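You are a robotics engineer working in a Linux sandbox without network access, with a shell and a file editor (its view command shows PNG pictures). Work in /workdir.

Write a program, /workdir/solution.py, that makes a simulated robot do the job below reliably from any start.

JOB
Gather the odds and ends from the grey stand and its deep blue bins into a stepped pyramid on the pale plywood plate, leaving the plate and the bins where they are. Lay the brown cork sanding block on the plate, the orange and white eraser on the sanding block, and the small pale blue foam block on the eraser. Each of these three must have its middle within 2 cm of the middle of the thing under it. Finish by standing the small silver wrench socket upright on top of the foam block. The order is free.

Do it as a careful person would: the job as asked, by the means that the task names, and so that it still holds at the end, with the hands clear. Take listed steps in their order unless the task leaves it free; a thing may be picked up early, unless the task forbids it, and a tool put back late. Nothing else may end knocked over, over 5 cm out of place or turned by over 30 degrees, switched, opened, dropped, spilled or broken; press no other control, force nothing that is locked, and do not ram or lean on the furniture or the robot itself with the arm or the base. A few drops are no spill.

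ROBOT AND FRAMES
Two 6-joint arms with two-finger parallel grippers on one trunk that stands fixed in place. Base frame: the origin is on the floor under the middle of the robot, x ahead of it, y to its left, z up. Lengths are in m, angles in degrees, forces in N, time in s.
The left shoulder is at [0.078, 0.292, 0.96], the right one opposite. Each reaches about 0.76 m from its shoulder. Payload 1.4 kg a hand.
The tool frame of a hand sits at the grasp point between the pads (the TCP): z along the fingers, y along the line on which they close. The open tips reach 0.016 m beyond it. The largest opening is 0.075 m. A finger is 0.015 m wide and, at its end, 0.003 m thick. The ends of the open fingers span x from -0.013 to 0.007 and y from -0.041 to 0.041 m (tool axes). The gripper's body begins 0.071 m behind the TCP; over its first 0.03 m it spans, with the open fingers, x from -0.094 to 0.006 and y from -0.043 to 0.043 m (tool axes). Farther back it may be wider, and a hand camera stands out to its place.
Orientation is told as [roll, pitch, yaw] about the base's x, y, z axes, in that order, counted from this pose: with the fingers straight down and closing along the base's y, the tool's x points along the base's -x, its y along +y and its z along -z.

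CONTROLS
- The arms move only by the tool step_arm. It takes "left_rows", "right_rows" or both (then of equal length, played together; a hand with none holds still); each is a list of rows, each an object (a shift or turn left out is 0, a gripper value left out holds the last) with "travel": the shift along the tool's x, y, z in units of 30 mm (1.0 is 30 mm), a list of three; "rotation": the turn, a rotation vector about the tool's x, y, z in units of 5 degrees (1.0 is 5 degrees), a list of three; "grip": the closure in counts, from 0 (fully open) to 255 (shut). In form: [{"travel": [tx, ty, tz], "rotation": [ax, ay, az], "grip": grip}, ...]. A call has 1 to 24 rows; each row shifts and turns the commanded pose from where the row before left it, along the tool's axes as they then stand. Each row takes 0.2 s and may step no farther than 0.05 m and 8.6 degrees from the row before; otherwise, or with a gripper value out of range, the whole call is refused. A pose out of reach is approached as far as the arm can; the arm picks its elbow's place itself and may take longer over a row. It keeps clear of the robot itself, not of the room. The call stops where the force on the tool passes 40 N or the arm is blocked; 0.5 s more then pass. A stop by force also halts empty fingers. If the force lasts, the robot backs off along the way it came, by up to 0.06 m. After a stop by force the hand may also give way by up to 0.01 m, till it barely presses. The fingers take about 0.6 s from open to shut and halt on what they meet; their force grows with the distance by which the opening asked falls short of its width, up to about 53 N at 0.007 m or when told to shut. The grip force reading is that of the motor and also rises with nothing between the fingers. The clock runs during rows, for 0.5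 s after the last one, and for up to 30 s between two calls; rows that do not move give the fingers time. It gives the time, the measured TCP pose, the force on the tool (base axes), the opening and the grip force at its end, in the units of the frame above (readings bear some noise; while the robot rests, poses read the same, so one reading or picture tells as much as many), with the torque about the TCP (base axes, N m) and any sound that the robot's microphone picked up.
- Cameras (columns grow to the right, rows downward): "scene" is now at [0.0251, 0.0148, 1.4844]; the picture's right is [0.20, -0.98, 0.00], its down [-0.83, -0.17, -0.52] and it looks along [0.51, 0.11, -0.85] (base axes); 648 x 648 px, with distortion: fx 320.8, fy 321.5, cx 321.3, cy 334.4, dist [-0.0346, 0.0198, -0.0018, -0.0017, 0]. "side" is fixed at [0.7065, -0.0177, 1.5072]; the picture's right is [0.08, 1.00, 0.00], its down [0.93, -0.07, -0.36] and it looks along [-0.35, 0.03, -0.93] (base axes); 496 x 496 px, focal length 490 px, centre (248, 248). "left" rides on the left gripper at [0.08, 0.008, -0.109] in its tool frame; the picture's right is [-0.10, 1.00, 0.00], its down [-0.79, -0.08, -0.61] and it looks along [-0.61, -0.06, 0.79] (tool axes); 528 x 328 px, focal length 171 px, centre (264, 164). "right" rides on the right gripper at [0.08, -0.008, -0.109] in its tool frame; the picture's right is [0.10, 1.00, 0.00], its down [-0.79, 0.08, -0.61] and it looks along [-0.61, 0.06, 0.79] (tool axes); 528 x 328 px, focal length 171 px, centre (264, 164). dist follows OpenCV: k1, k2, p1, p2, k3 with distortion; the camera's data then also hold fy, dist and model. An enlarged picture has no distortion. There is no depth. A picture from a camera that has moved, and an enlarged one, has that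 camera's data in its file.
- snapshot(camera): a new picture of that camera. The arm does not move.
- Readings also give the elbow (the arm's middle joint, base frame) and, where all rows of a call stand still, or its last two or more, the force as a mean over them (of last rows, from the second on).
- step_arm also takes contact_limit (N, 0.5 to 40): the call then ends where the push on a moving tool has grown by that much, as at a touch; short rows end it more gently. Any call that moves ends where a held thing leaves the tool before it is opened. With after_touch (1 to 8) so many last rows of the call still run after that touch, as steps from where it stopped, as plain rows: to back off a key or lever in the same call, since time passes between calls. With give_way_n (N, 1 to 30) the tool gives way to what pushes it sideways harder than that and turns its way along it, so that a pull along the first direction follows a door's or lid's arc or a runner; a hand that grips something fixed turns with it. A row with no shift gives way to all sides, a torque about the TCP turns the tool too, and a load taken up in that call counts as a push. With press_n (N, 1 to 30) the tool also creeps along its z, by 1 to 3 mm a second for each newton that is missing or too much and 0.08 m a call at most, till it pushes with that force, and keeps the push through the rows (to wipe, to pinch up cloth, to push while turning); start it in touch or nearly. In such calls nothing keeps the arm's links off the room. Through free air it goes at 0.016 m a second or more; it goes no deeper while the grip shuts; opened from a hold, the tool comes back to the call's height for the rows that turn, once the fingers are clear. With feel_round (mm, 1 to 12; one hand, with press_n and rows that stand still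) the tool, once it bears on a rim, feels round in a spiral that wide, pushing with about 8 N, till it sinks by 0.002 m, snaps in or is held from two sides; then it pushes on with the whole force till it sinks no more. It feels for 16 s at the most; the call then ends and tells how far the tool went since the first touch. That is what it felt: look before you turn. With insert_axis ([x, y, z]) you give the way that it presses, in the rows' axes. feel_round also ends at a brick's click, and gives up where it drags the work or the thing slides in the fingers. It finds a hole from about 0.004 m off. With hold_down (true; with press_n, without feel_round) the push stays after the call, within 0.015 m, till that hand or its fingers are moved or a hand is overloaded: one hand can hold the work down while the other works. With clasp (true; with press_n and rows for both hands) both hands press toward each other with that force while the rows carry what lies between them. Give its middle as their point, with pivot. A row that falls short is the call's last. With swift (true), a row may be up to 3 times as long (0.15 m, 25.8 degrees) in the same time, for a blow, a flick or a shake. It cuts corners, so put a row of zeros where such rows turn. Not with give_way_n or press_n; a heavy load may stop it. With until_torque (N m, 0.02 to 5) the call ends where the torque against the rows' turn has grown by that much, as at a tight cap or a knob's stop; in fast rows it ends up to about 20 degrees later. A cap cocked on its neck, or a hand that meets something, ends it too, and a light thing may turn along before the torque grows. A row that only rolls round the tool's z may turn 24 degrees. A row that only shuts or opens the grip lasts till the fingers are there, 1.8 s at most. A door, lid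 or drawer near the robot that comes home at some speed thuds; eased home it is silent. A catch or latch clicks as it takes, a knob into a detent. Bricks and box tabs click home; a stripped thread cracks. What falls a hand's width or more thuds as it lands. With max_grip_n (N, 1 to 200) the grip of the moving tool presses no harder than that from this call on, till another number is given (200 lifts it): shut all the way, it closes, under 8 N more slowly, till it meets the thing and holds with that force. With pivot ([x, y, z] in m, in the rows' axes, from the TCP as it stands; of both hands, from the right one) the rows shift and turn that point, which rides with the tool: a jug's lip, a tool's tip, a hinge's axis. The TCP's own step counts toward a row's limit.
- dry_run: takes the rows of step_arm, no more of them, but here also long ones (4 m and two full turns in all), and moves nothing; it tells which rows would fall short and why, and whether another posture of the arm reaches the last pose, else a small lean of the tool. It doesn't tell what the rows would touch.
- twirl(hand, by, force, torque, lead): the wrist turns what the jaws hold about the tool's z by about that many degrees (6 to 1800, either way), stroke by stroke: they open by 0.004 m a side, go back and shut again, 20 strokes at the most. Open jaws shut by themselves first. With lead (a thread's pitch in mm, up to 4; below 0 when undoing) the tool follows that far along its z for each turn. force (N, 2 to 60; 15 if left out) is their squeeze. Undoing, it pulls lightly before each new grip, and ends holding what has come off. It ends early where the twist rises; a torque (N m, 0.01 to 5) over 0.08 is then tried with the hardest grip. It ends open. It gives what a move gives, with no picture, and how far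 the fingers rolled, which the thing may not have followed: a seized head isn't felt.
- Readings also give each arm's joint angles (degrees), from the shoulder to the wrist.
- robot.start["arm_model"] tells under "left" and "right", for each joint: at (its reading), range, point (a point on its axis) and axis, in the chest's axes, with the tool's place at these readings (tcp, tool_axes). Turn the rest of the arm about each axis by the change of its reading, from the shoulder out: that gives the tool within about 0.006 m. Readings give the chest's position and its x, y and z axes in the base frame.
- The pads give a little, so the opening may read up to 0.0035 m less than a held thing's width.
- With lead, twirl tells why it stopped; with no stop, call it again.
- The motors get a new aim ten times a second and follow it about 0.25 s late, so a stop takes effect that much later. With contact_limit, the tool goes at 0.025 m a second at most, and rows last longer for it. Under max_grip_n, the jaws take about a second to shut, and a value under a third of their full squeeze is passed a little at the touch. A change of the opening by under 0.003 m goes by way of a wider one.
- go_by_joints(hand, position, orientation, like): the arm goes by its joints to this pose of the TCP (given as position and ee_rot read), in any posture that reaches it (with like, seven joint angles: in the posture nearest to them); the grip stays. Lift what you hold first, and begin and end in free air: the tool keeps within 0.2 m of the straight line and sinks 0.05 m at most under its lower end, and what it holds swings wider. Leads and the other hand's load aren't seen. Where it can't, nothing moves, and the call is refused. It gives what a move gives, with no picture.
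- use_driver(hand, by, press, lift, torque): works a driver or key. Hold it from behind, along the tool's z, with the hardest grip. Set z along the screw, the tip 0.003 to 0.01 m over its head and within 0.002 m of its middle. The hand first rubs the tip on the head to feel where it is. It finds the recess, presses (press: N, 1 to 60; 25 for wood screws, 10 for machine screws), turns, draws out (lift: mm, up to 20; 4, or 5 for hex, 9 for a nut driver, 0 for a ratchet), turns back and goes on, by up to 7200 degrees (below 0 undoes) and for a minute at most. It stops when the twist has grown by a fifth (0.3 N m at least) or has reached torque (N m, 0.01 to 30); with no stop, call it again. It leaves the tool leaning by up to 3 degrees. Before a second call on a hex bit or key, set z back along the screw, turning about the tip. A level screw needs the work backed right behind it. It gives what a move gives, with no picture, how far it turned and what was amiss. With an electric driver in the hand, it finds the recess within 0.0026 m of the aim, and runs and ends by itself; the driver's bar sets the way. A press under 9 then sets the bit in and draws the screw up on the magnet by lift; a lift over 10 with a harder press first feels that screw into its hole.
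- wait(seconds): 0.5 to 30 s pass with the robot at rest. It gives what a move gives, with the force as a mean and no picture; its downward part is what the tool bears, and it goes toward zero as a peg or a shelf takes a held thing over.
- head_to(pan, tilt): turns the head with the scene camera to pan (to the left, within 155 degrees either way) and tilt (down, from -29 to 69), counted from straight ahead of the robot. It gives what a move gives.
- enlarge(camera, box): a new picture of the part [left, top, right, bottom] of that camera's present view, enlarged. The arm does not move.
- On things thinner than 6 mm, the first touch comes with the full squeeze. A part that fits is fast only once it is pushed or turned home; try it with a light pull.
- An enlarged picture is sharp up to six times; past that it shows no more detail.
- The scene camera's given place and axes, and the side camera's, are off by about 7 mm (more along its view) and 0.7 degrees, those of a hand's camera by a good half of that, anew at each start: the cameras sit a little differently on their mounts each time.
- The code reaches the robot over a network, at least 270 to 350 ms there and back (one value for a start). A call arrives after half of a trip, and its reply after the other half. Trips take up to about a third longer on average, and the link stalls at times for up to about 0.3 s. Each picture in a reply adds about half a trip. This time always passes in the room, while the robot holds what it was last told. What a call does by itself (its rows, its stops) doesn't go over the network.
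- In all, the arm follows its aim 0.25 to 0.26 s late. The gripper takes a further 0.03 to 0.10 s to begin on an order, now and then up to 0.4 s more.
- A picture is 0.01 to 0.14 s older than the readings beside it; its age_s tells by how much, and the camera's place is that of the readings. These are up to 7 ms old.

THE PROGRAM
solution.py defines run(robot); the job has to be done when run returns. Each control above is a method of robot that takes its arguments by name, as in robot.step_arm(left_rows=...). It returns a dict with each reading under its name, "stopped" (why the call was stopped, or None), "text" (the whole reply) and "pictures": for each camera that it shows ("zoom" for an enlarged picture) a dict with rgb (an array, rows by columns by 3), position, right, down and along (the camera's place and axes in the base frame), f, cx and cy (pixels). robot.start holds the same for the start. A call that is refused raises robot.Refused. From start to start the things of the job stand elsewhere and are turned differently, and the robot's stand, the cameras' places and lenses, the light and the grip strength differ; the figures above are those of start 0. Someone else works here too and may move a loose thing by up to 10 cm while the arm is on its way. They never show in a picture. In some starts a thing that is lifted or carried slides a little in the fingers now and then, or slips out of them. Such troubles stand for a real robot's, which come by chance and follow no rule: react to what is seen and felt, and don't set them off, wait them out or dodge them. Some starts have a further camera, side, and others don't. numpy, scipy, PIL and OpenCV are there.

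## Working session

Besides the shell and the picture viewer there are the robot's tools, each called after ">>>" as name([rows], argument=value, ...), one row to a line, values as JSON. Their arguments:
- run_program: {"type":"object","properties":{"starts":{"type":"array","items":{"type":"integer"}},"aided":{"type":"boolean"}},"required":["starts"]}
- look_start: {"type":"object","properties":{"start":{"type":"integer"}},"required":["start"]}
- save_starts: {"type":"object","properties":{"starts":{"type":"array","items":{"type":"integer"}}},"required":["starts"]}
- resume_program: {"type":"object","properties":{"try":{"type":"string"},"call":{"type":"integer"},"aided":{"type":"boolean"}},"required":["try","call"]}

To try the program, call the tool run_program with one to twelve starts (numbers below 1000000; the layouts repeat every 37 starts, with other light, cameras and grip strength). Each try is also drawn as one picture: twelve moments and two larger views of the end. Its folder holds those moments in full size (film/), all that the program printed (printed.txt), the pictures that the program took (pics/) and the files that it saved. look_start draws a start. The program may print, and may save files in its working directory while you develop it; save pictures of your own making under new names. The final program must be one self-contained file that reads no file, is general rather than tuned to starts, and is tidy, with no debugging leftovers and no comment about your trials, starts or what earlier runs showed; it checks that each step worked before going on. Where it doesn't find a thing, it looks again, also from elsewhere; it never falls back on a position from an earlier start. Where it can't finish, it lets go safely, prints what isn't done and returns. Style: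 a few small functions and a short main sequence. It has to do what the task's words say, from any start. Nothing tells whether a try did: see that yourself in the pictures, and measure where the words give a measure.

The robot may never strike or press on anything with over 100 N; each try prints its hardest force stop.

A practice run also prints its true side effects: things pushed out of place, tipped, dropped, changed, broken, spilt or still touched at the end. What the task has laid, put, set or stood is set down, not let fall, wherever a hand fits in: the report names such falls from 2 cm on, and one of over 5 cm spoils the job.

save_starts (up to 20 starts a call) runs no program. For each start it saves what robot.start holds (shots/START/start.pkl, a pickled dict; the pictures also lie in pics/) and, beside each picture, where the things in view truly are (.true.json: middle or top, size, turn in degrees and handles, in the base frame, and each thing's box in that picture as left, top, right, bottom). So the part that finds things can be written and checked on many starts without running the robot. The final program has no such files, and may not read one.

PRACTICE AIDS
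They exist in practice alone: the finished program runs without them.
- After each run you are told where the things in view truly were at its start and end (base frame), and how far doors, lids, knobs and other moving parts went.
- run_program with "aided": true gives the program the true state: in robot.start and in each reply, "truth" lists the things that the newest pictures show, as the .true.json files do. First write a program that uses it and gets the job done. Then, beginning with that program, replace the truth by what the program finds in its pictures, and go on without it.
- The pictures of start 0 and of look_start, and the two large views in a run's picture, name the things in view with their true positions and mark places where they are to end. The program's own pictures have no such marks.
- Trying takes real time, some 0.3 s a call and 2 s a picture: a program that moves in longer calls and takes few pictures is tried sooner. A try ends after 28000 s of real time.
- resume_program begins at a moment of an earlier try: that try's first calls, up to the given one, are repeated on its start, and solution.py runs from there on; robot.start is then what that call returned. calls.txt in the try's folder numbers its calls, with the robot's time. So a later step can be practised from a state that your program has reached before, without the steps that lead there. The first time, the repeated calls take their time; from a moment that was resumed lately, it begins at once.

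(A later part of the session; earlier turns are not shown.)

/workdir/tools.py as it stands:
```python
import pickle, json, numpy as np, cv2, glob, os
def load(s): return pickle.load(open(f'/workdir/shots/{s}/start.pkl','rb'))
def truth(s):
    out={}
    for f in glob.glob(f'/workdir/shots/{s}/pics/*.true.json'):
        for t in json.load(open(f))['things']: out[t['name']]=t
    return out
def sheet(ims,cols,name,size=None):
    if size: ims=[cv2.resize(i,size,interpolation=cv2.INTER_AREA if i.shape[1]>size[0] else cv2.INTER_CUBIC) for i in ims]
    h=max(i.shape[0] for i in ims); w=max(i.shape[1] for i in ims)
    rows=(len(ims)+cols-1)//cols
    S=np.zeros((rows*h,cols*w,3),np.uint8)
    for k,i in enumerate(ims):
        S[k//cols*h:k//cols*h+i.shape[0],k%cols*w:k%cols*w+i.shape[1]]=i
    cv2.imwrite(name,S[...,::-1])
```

View /workdir/pics/a.png

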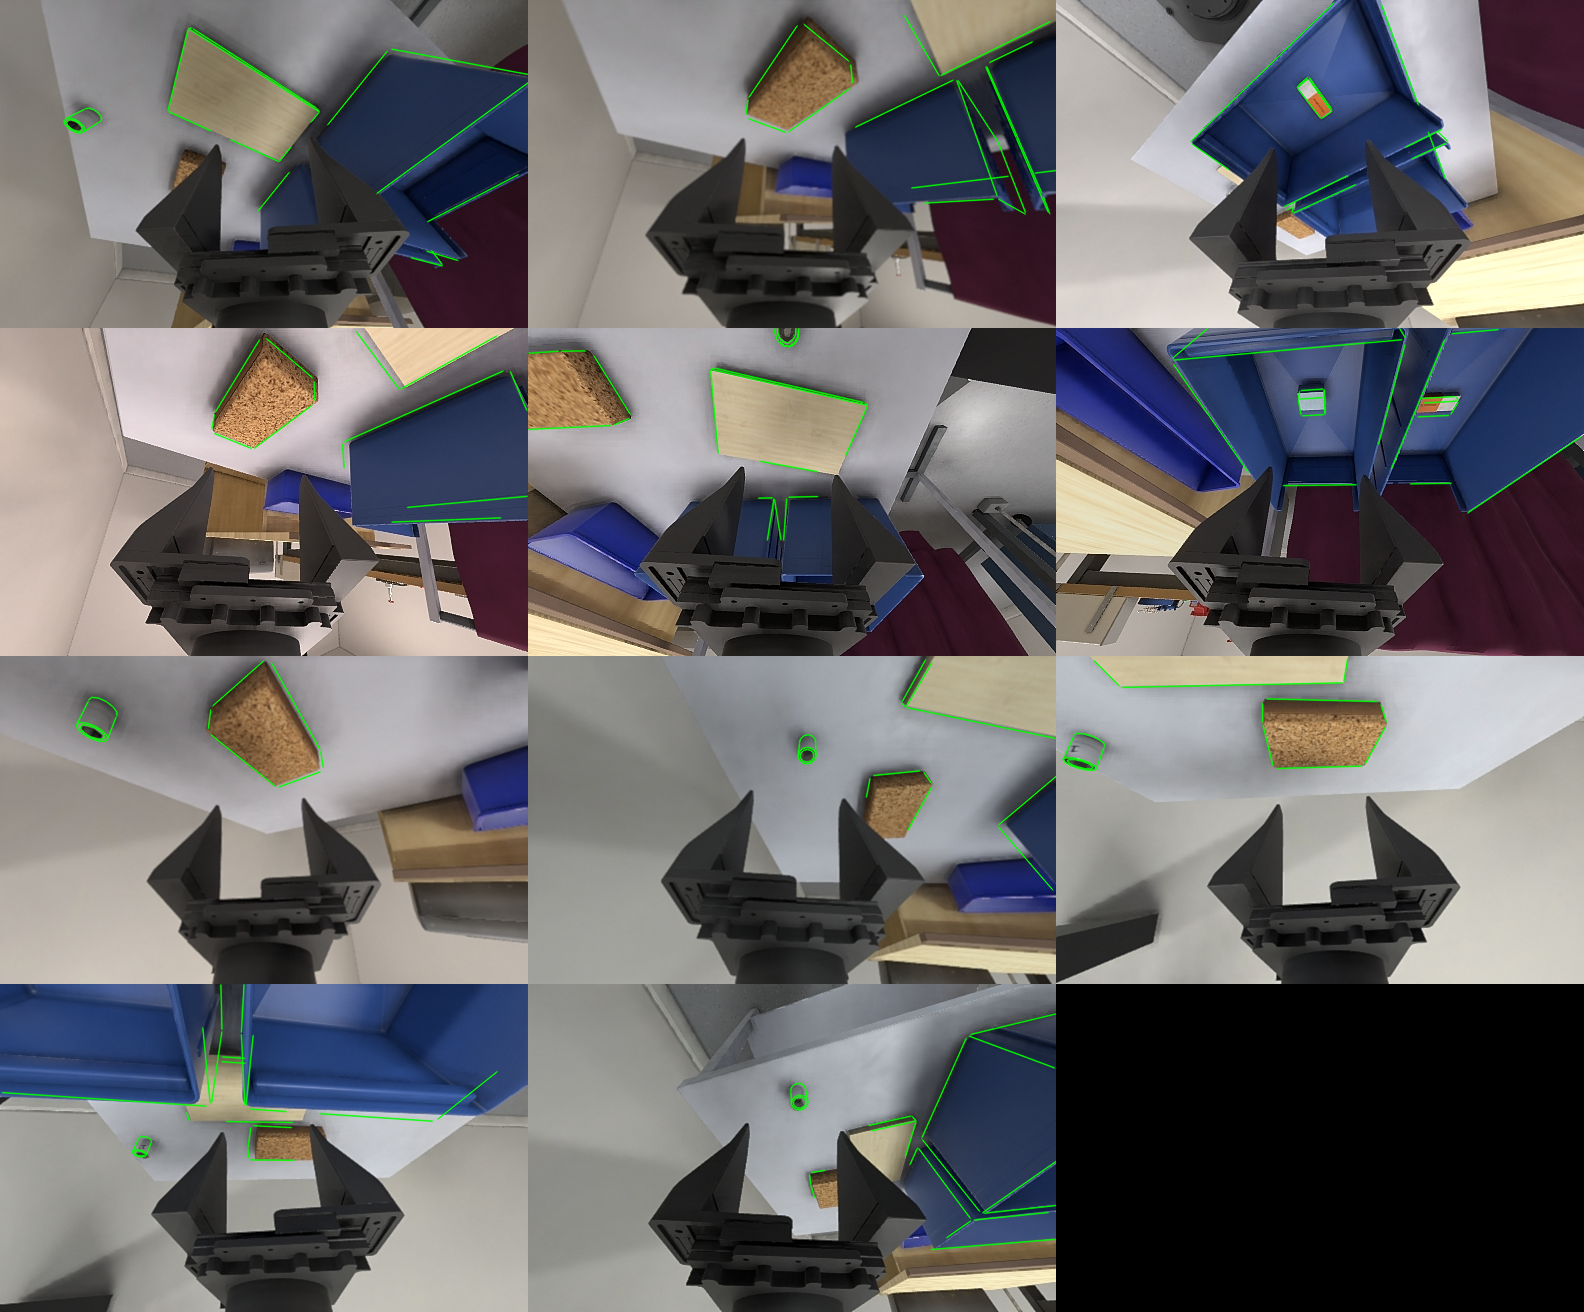

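```bash
cd /workdir && ls -la . src && cat src/a_base.py
```

```text
.:
total 15116
drwxr-xr-x  7 agent agent     4096 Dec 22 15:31 .
drwxr-xr-x 22 root  root      4096 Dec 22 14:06 ..
-rw-r--r--  1 agent agent     1525 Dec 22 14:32 base.py
-rw-r--r--  1 agent agent     5270 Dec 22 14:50 base2.py
-rw-r--r--  1 agent agent 15393484 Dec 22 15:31 cal.pkl
-rw-r--r--  1 agent agent     1637 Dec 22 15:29 col.py
-rw-r--r--  1 agent agent     1512 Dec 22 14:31 kin.py
-rw-r--r--  1 agent agent     2056 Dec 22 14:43 manh.py
-rw-r--r--  1 agent agent      917 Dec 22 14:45 ov.py
drwxr-xr-x  2 agent agent     4096 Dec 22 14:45 pics
-rw-r--r--  1 agent agent     4923 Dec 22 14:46 plan0.py
drwxr-xr-x 15 agent agent     4096 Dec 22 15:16 runs
drwxr-xr-x 42 agent agent     4096 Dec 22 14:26 shots
-rw-r--r--  1 agent agent     6968 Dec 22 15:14 solution.py
drwxr-xr-x  2 agent agent     4096 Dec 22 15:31 src
drwxr-xr-x  3 agent agent     4096 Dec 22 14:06 start0
-rw-r--r--  1 agent agent     3394 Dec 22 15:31 t1.py
-rw-r--r--  1 agent agent      732 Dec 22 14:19 tools.py

src:
total 28
drwxr-xr-x 2 agent agent  4096 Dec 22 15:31 .
drwxr-xr-x 7 agent agent  4096 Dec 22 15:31 ..
-rw-r--r-- 1 agent agent  7535 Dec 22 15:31 a_base.py
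-rw-r--r-- 1 agent agent 11714 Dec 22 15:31 b_view.py
"""Stack cork block, eraser, foam block and wrench socket on the plywood plate.

The head camera surveys the stand. The hand cameras then guide every grip and every
set-down, and the same pictures calibrate the arms, whose readings are off by degrees.
"""
import itertools

import cv2
import numpy as np
from scipy.spatial.transform import Rotation

UP = np.array([0.0, 0.0, 1.0])
FINGERS_DOWN = np.diag([-1.0, 1.0, -1.0])
STAND_TOP = 0.600
BIN_FLOOR = 0.004
WIDEST = 0.075
PADS = np.array([-0.003, 0.0, 0.016])  # middle between the fingertips, tool frame

SIZES = {"plate": (0.160, 0.090, 0.012), "block": (0.110, 0.062, 0.030),
         "eraser": (0.062, 0.022, 0.012), "foam": (0.035, 0.025, 0.022),
         "socket": (0.0185, 0.0185, 0.028), "bin": (0.235, 0.150, 0.125)}
ROUNDING = {"plate": 0.0, "block": 0.003, "eraser": 0.001, "foam": 0.0005, "bin": 0.002}
STACK = ["plate", "block", "eraser", "foam", "socket"]

# A bin's walls as (low corner, high corner); its low front wall is at +x.
BIN_WALLS = [((-0.1175, -0.075, -0.0625), (0.1175, -0.072, 0.0625)),
             ((-0.1175, 0.072, -0.0625), (0.1175, 0.075, 0.0625)),
             ((-0.1175, -0.075, -0.0625), (-0.1145, 0.075, 0.0625)),
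             ((-0.1175, -0.075, 0.0500), (-0.1090, 0.075, 0.0600)),
             ((0.1135, -0.075, -0.0625), (0.1175, 0.075, 0.0))]


class Trouble(Exception):
    """A step did not work out."""


# ---------------------------------------------------------------- geometry

def turn(vector):
    return Rotation.from_rotvec(vector).as_matrix()


def turn_vector(matrix):
    return Rotation.from_matrix(matrix).as_rotvec()


def about(axis, degrees):
    """Rotation, or rotations, about the x (0), y (1) or z (2) axis."""
    return turn(np.multiply.outer(np.radians(degrees), np.eye(3)[axis]))


def unit(v):
    return v / np.maximum(np.linalg.norm(v, axis=-1, keepdims=True), 1e-12)


def pose_of(position, axes):
    """The 4 x 4 matrix, or matrices, of a pose."""
    position, axes = np.asarray(position, float), np.asarray(axes, float)
    pose = np.zeros(np.broadcast_shapes(position.shape[:-1], axes.shape[:-2]) + (4, 4))
    pose[..., :3, :3], pose[..., :3, 3], pose[..., 3, 3] = axes, position, 1.0
    return pose


def apply(pose, points):
    return np.asarray(points) @ np.swapaxes(pose[..., :3, :3], -1, -2) + pose[..., None, :3, 3]


def nudged(pose, twist):
    """The pose shifted by twist[:3] and turned about its own origin by twist[3:]."""
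    return pose_of(pose[:3, 3] + twist[:3], turn(twist[3:]) @ pose[:3, :3])


def raised(pose, height):
    return pose_of(pose[..., :3, 3] + height * UP, pose[..., :3, :3])


def twist_between(a, b):
    return np.r_[b[:3, 3] - a[:3, 3], turn_vector(b[:3, :3] @ a[:3, :3].T)]


def lever(arm):
    """Turns a twist about one point into the same motion told about a point `arm` away."""
    matrix = np.eye(6)
    matrix[:3, 3:] = np.cross(np.eye(3), arm).T
    return matrix


def spread(shift, height, tilt, yaw):
    """Standard deviations of a twist from metres and degrees."""
    return np.r_[shift, shift, height, np.radians([tilt, tilt, yaw])]


def grid(*axes):
    return np.array(list(itertools.product(*axes)), float)


def points_along(a, b, spacing=0.005):
    return np.linspace(a, b, int(np.linalg.norm(np.subtract(b, a)) / spacing) + 2)


def hidden_by(boxes, eye, points):
    """Which points lie behind or inside one of the boxes, each (pose, half size)."""
    hidden = np.zeros(len(points), bool)
    for pose, half in boxes:
        start = (eye - pose[:3, 3]) @ pose[:3, :3]
        way = (points - eye) @ pose[:3, :3] + 1e-12
        a, b = (-half - start) / way, (half - start) / way
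        enter, leave = np.minimum(a, b).max(1), np.maximum(a, b).min(1)
        hidden |= (enter < leave) & (enter < 1) & (leave > 0)
    return hidden


class Thing:
    """A box of known size or, for the socket, a tube. The pose is that of its middle."""

    def __init__(self, kind, pose):
        self.kind, self.pose = kind, pose
        self.half = np.array(SIZES[kind]) / 2

    @property
    def middle(self):
        return self.pose[:3, 3]

    @property
    def yaw(self):
        long_axis = 0 if abs(self.pose[2, 0]) < 0.7 else 1
        return np.degrees(np.arctan2(self.pose[1, long_axis], self.pose[0, long_axis]))

    def extent(self, way):
        """How far it reaches from its middle in a direction."""
        local = np.abs(way @ self.pose[:3, :3])
        if self.kind == "socket":
            return self.half[0] * np.hypot(local[0], local[1]) + self.half[2] * local[2]
        return local @ self.half

    @property
    def top(self):
        return self.middle[2] + self.extent(UP)

    @property
    def foot(self):
        return self.middle[2] - self.extent(UP)

    def covers(self, point, margin=0.0):
        """Whether it is over or under the point."""
        offset = np.r_[point[:2] - self.middle[:2], 0.0]
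        return bool(np.all(np.abs(offset @ self.pose[:3, :3]) < self.half + margin))

    def boxes(self, grow=0.0):
        if self.kind != "bin":
            return [(self.pose, self.half + grow)]
        return [(self.pose @ pose_of(np.add(low, high) / 2, np.eye(3)), np.subtract(high, low) / 2 + grow)
                for low, high in BIN_WALLS]

    def outline(self, eye):
        """Short pieces (n x 2 x 3) of the edges seen from eye, and which are on the silhouette."""
        local_eye = (eye - self.middle) @ self.pose[:3, :3]
        edges = self.tube_edges(local_eye) if self.kind == "socket" else self.box_edges(local_eye)
        pieces, outer = [], []
        for a, b, silhouette in edges:
            cuts = np.linspace(a, b, int(np.clip(np.linalg.norm(b - a) / 0.012, 1, 6)) + 1)
            pieces += list(zip(cuts, cuts[1:]))
            outer += [silhouette] * (len(cuts) - 1)
        return apply(self.pose, np.array(pieces)), np.array(outer)

    def box_edges(self, eye):
        radius = ROUNDING[self.kind]
        for along, signs in itertools.product(range(3), grid((-1, 1), (-1, 1))):
            normals = np.eye(3)[[(along + 1) % 3, (along + 2) % 3]] * signs[:, None]
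            middle, way = normals.sum(0) * (self.half - radius), np.eye(3)[along]
            facing = normals @ (eye - middle) > 0
            if self.kind == "bin" and normals[:, 2].sum() > 0:
                facing[:] = True
                middle[2] *= normals[:, 0].sum() <= 0
            if facing.any() and not (facing.all() and self.kind == "block"):
                out = normals.sum(0) if facing.all() else np.cross(way, eye - middle)
                middle = middle + radius * unit(out) * np.sign(out @ normals.sum(0))
                reach = way * (self.half - radius - 0.001)
                yield middle - reach, middle + reach, not facing.all()

    def tube_edges(self, eye):
        radius, end = self.half[0], UP * self.half[2] * np.sign(eye[2])
        ring = about(2, np.degrees(np.arctan2(eye[1], eye[0])) + np.arange(-90, 271, 30))[:, :, 0]
        end_in_view = abs(eye[2]) - self.half[2] > 0.2 * np.linalg.norm(eye)
        for k, (a, b) in enumerate(zip(ring, ring[1:])):
            a, b = 1.02 * radius * a, 1.02 * radius * b
            if k < 6:
                yield a - end, b - end, True
            if k < 6 or end_in_view:
                yield a + end, b + end, k >= 6 or not end_in_view
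            if end_in_view:
                yield 0.76 * a + end, 0.76 * b + end, False
        for side in ring[[0, 6]] * radius:
            yield side - 0.9 * end, side + 0.9 * end, True
```

```bash
cd /workdir && cat src/b_view.py && cat t1.py
```

```text
# ---------------------------------------------------------------- pictures

def ramp(value, zero, one):
    return np.clip((value - zero) / (one - zero), 0.0, 1.0)


def sample(image, pixels):
    """Bilinear samples of an image; NaN outside it."""
    flat = np.asarray(pixels, np.float32).reshape(-1, 2)
    padded = np.vstack([flat, np.zeros((-len(flat) % 512 + 512, 2), np.float32)]).reshape(-1, 512, 2)
    values = cv2.remap(image, padded, None, cv2.INTER_LINEAR, borderValue=(np.nan,) * 4)
    return values.reshape((-1,) + image.shape[2:])[:len(flat)].reshape(np.shape(pixels)[:-1] + image.shape[2:])


def mean_of_known(values, axis, least):
    """Mean that skips NaN; NaN itself where fewer than `least` values are known."""
    known = np.isfinite(values).sum(axis)
    return np.where(known >= least, np.nansum(values, axis) / np.maximum(known, 1), np.nan)


class View:
    """One picture with the best known pose of its camera (x right, y down, z ahead)."""

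    def __init__(self, picture, pose, white, masked=None):
        self.pose = pose
        self.focal = np.array([picture["f"], picture.get("fy", picture["f"])])
        self.centre = np.array([picture["cx"], picture["cy"]]) - 0.5
        self.rgb = np.asarray(picture["rgb"], np.float32)
        self.masked = np.zeros(self.rgb.shape[:2], bool) if masked is None else masked
        self.balance(white)

    def balance(self, white):
        rgb = self.rgb / np.float32(white)
        grey = rgb.mean(2, keepdims=True)
        self.shades = cv2.GaussianBlur(np.dstack([grey, 2 * (rgb - grey)]), (0, 0), 0.6)
        self.shades[self.masked] = np.nan
        self.logs = np.log(cv2.GaussianBlur(rgb, (0, 0), 1.0) + 1)
        self.logs[self.masked] = np.nan
        self.maps = {}

    @property
    def eye(self):
        return self.pose[:3, 3]

    def pixels(self, points):
        local = (points - self.eye) @ self.pose[:3, :3]
        return local[..., :2] / np.maximum(local[..., 2:], 1e-4) * self.focal + self.centre

    def rays(self, pixels):
        flat = (pixels - self.centre) / self.focal
        return np.concatenate([flat, np.ones_like(flat[..., :1])], -1) @ self.pose[:3, :3].T

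    def at_height(self, pixels, height):
        rays = self.rays(pixels)
        return self.eye + rays * (height - self.eye[2]) / rays[..., 2:]

    def scale(self, point):
        """Pixels per metre at a point."""
        return self.focal[0] / max((point - self.eye) @ self.pose[:3, 2], 0.02)

    def likeness(self, kind):
        """For each pixel, how much its colour is that of this kind of thing (0 to 1)."""
        if kind not in self.maps:
            red, blue = (self.logs[..., k] - self.logs[..., 1] for k in (0, 2))
            light = self.logs[..., 1]
            self.maps[kind] = np.float32({
                "plate": lambda: ramp(blue, -0.08, -0.16) * ramp(red, 0.21, 0.15),
                "block": lambda: ramp(blue, -0.18, -0.3) * ramp(red, 0.13, 0.2) * ramp(red, 0.52, 0.4),
                "eraser": lambda: ramp(red, 0.3, 0.42),
                "foam": lambda: ramp(red, -0.03, -0.07) * ramp(blue, 0.26, 0.14) * ramp(blue, -0.12, -0.04),
                "bin": lambda: ramp(red, -0.04, -0.12) * ramp(blue, 0.15, 0.27) * ramp(blue, 1.15, 0.95),
                "stand": lambda: ramp(np.hypot(red, blue), 0.16, 0.08) * ramp(light, 3.6, 4.0),
                "socket": lambda: -light}[kind]())
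        return self.maps[kind]


def colour_marks(view, thing, boxes):
    """Pixels that should show the thing's own colour, and pixels that should not."""
    pieces, outer = thing.outline(view.eye)
    if thing.kind == "socket":
        end = thing.half[2] * np.sign((view.eye - thing.middle) @ thing.pose[:3, 2])
        ring = about(2, np.arange(0, 360, 20))[:, :, 0]
        inside = apply(thing.pose, np.vstack([0.002 * ring, 0.005 * ring]) + end * UP)
        outside = apply(thing.pose, np.vstack([0.0085 * ring, 0.012 * ring]) + end * UP)
    else:
        faces = grid(*[(-0.8, -0.5, -0.17, 0.17, 0.5, 0.8, -1, 1)] * 3)
        faces = faces[(np.abs(faces) == 1).sum(1) == 1]
        normals = np.trunc(faces) @ thing.pose[:3, :3].T
        inside = apply(thing.pose, faces * thing.half)
        keep = (unit(view.eye - inside) * normals).sum(1) > 0.25
        if thing.kind == "eraser":
            keep &= faces[:, 0] < 0.2
        inside = inside[keep]
        a, b = pieces[outer, 0], pieces[outer, 1]
        out = unit(np.cross(b - a, view.eye - a))
        out *= np.sign(((a - thing.middle) * out).sum(1, keepdims=True))
        gap = 2.0 / view.scale(thing.middle)
        outside = np.vstack([a + part * (b - a) + away * out for part, away in ((0.25, gap + 0.001), (0.75, gap + 0.004))])
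        if thing.kind == "eraser":
            outside = np.vstack([outside, apply(thing.pose, grid((0.55, 0.8), (-0.6, 0, 0.6), (0,)) * thing.half)])
    return [view.pixels(points[~hidden_by(boxes, view.eye, points)]) for points in (inside, outside)]


def colour_match(view, thing, boxes, reach):
    """Slides the thing over the picture by up to `reach` metres. Gives (contrast, best shift)."""
    inside, outside = colour_marks(view, thing, boxes)
    if min(len(inside), len(outside)) < 6:
        return 0.0, np.zeros(3)
    likeness, best = view.likeness(thing.kind), np.zeros(2)
    scale = view.scale(thing.middle)
    reach = min(reach * scale, 120.0)
    for size, step in ((reach, max(1.0, 0.25 * thing.half.min() * scale, reach / 24)), (None, 0.7)):
        size = size if size is not None else min(reach, 0.25 * thing.half.min() * scale + 1)
        steps = np.arange(-int(size / step), int(size / step) + 1) * step
        shifts = best + grid(steps, steps)
        a, b = (mean_of_known(sample(likeness, marks + shifts[:, None]), 1, max(6, 0.25 * len(marks)))
                for marks in (inside, outside))
        contrast = np.nan_to_num(a - b)
        index = np.argmax(contrast - 0.08 * (shifts ** 2).sum(1) / (reach + 3) ** 2)
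        best = shifts[index]
    return contrast[index], view.pose[:3, :2] @ best / scale


def edge_profiles(view, thing, boxes, offsets):
    """Edge strength across each visible piece of the outline, and how a twist moves each piece."""
    pieces, _ = thing.outline(view.eye)
    middles = pieces.mean(1)
    ends = view.pixels(pieces)
    way = ends[:, 1] - ends[:, 0]
    length = np.linalg.norm(way, axis=1)
    across = unit(way)[:, ::-1] * (1, -1)
    marks = ends[:, None, 0] + np.linspace(0.08, 0.92, 7)[:, None] * way[:, None]
    steps = np.r_[offsets[0] - np.array([1.0, 0.5]), offsets, offsets[-1] + np.array([0.5, 1.0])]
    shades = mean_of_known(sample(view.shades, marks[:, None] + steps[:, None, None] * across[:, None, None]), 2, 4)
    step = np.linalg.norm(shades[:, 4:] - shades[:, :-4], axis=2) / (np.nan_to_num(shades[..., 0]).max(1)[:, None] + 25)
    seen = np.isfinite(step[:, np.abs(offsets) <= 1]).all(1) & (length > 1.5) & ~hidden_by(boxes, view.eye, middles)
    seen &= (middles - view.eye) @ view.pose[:3, 2] > 0.02
    shift = np.stack([((view.pixels(middles + 1e-5 * e) - view.pixels(middles)) * across).sum(1) * 1e5 for e in np.eye(3)], 1)
    motion = np.hstack([shift, np.cross(middles - thing.middle, shift)])
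    step = np.nan_to_num(step[seen])
    return step / (step + 0.15), motion[seen], ends[seen]


def edge_fit(view, thing, boxes, prior, start):
    """Fits the outline to the picture's edges, beginning at the twist `start`.

    prior is the covariance of the twist. Gives the twist, the information that the
    picture adds, and the mean edge strength."""
    twist, inverse = start.copy(), np.linalg.inv(prior)
    information, strength = np.zeros((6, 6)), 0.0
    scale = view.scale(thing.middle)
    blur = np.hypot(0.45, scale * (0.002 if thing.kind == "bin" else 0.0006))
    chance = np.random.default_rng(0)
    for width in (2.5 + 0.003 * scale, 1.5 + 0.001 * scale, 1.5 + 0.0005 * scale):
        offsets = np.arange(-np.ceil(2 * width), np.ceil(2 * width) + 1) / 2
        profiles, motion, _ = edge_profiles(view, Thing(thing.kind, nudged(thing.pose, twist)), boxes, offsets)
        if len(profiles) < 4:
            return start, np.zeros((6, 6)), 0.0
        rows, change = np.arange(len(profiles)), np.zeros(6)
        doubt = np.linalg.inv(inverse + 4 * motion.T @ motion / (len(motion) * width ** 2))
        for size in (1.0, 0.5, 0.25, 0.12):
            tries = change + size * np.vstack([np.zeros(6), chance.normal(size=(500, 6)) @ np.linalg.cholesky(doubt).T])
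            cells = np.round(2 * (tries @ motion.T - offsets[0])).astype(int)
            score = np.where((cells >= 0) & (cells < len(offsets)), profiles[rows, np.clip(cells, 0, len(offsets) - 1)], 0)
            total = tries + twist
            change = tries[np.argmax(score.sum(1) - 0.12 * ((total @ inverse) * total).sum(1))]
        peaks, heights = nearest_peaks(profiles, offsets, motion @ change)
        for _ in range(4):
            weights = ramp(heights, 0.15, 0.5) / blur ** 2 / (1 + ((peaks - motion @ change) / (1.5 * blur)) ** 2)
            information = motion.T @ (motion * weights[:, None])
            change = np.linalg.solve(inverse + information, motion.T @ (weights * peaks) - inverse @ twist)
        twist = twist + change
        strength = np.mean(heights * (np.abs(peaks - motion @ change) < 2 * blur))
    return twist, information / 2, strength


def nearest_peaks(profiles, offsets, expected):
    """Place and height of the strongest peak of each profile near where it is expected."""
    before, here, after = profiles[:, :-2], profiles[:, 1:-1], profiles[:, 2:]
    is_peak = (here >= before) & (here > after) & (before > 0) & (after > 0)
    nearness = np.exp(-0.5 * ((offsets[1:-1] - expected[:, None]) / 1.5) ** 2)
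    at = np.arange(len(profiles)), np.argmax(here * is_peak * nearness, 1)
    part = 0.5 * (after[at] - before[at]) / np.maximum(2 * here[at] - before[at] - after[at], 1e-6)
    return offsets[1:-1][at[1]] + 0.5 * np.clip(part, -0.5, 0.5), here[at] * is_peak[at]


def line_planes(view):
    """Normals of the planes through the eye and the picture's straight edges, and their lengths."""
    grey = np.uint8(255 * (view.rgb.mean(2) / 255) ** 0.6)
    found = cv2.createLineSegmentDetector().detect(grey)[0]
    ends = np.zeros((0, 2, 2)) if found is None else found.reshape(-1, 2, 2).astype(float)
    lengths = np.linalg.norm(ends[:, 1] - ends[:, 0], axis=1)
    keep = (lengths > 15) & np.isfinite(sample(view.shades, ends.mean(1))[:, 0])
    rays = view.rays(ends[keep])
    return unit(np.cross(rays[:, 0], rays[:, 1])), lengths[keep]


def level_fit(view, ways, prior):
    """The small turn of the camera that lines the straight edges up with the given directions."""
    normals, lengths = line_planes(view)
    if len(normals) < 4:
        return np.zeros(3), np.zeros((3, 3))
    inverse = np.linalg.inv(prior)
    tries = grid(*[np.linspace(-3, 3, 17)] * 3) @ np.linalg.cholesky(prior).T
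    misses = np.abs(np.einsum("tij,nj,wi->tnw", turn(tries), normals, ways, optimize=True)).min(2)
    votes = np.exp(-(misses / 0.012) ** 2) @ np.minimum(lengths, 80)
    angle = tries[np.argmax(votes - 12 * ((tries @ inverse) * tries).sum(1))]
    blur = np.hypot(0.005, 0.6 / lengths)
    for _ in range(8):
        turned = normals @ turn(angle).T
        way = ways[np.abs(turned @ ways.T).argmin(1)]
        miss, motion = (turned * way).sum(1), np.cross(turned, way)
        weights = (np.abs(miss) < 0.04) / blur ** 2 / (1 + (miss / blur) ** 2) ** 2
        information = motion.T @ (motion * weights[:, None])
        angle = angle - np.linalg.solve(inverse + information, motion.T @ (weights * miss) + inverse @ angle)
    return angle, information / 2
import pickle,sys
exec(open('src/a_base.py').read()+open('src/b_view.py').read())
from tools import sheet,load
from kin import Arm
np.set_printoptions(precision=1,suppress=True,linewidth=200)
NM={'plywood hatch blank':'plate','sanding block':'block','eraser':'eraser','foam offcut':'foam','wrench socket':'socket','tubing bin':'bin','spares bin':'bin'}
def true_things(tr):
    out={}
    for t in tr:
        if t['name'] in NM:
            k=NM[t['name']]; out[t['name']]=Thing(k,pose_of(t['centre'],about(2,t['yaw']-90 if k=='bin' else t['yaw'])))
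    return out
def campose(p):
    u,s,v=np.linalg.svd(np.array([p['right'],p['down'],p['along']]).T); return pose_of(p['position'],u@v)
def draw(im,view,thing,boxes,k=1,c=(0,255,0)):
    _,_,ends=edge_profiles(view,thing,boxes,np.arange(-4,5)/2)
    for e in ends: cv2.polylines(im,[np.round(((e+.5)*k-.5)*16).astype(np.int32)],False,c,1,cv2.LINE_AA,4)
if __name__=='__main__':
  import tools
  out=[];ims=[]
  for s in [1,2,7,10,13]:
    L=pickle.load(open(f'runs/006_start{s}/log.pkl','rb')); st=L[0][1]
    TH=true_things(tools.truth(s).values()); room=TH['eraser'].yaw
    for tag,v in L:
        if tag!='hand': continue
        h,n,r,sn=v; p=sn['pictures'][h]
        g=cv2.GaussianBlur(p['rgb'].astype(np.float32),(0,0),1)
        m=np.zeros((328,528),np.uint8); cv2.fillPoly(m,[np.array([[205,125],[228,125],[228,215],[295,215],[295,125],[325,125],[425,230],[380,328],[150,328],[100,230]])],1)
        P=g[m==0]; l=np.log(P+1); ok=(np.abs(l[:,0]-l[:,1])<.1)&(np.abs(l[:,2]-l[:,1]-.04)<.1)&(P[:,1]>100); w=np.median(P[ok]/P[ok][:,1:2],0)
        V=View(p,campose(p),w,m>0); P0=V.pose.copy()
        ways=np.vstack([about(2,room).T,about(2,TH['plywood hatch blank'].yaw).T[:2]])
        C=np.diag(spread(.012,.012,2.5,2.5)**2)
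        def upd(H,tw,info):
            global C
            S=H@C@H.T; V.pose=nudged(V.pose,C@H.T@np.linalg.solve(S,tw)); C=C-C@H.T@info@np.linalg.inv(np.eye(len(S))+S@info)@H@C
        a,info=level_fit(V,ways,C[3:,3:]); upd(np.eye(6)[3:],a,info)
        rep=[]
        order=[n]+[k for k in TH if k!=n] if 'socket' not in n else list(sorted(TH,key=lambda k:['plate','block','eraser','foam','socket','bin'].index(TH[k].kind)))
        order=[k for k in order if TH[k].kind!='bin']+[k for k in order if TH[k].kind=='bin']
        for k in order:
            t=TH[k]; boxes=[b for kk,o in TH.items() if kk!=k for b in o.boxes(0.001)]
            H=-lever(t.middle-V.eye); S=H@C@H.T+np.diag(spread(.0004,.0003,.1,.4)**2)
            if t.kind!='bin':
                c,sh=colour_match(V,t,boxes,3*np.sqrt(np.linalg.eigvalsh(S[:3,:3]).max()))
                if c<0.3: continue
            else: c,sh=0,np.zeros(3)
            tw,info,e=edge_fit(V,t,boxes,S,np.r_[sh,0,0,0])
            if e>0.25:
                H_=H; S0=H@C@H.T
                V.pose=nudged(V.pose,C@H.T@np.linalg.solve(S,tw)); C=C-C@H.T@info@np.linalg.inv(np.eye(6)+S@info)@H@C
            rep.append(f'{t.kind}:{c:.2f}/{e:.2f}')
        im=p['rgb'].copy()
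        for k,t in TH.items(): draw(im,V,t,[b for kk,o in TH.items() if kk!=k for b in o.boxes(0.001)])
        ims.append(im)
        tw=twist_between(P0,V.pose); sd=np.sqrt(np.diag(C))
        print(s,h[0],n[:6],tw[:3]*1000,np.degrees(tw[3:]),sd[:3]*1000,*rep)
        out.append((s,h,r,P0,V.pose,C,st))
  pickle.dump(out,open('cal.pkl','wb'))
  sheet(ims[::4][:12],3,'pics/a.png')
```

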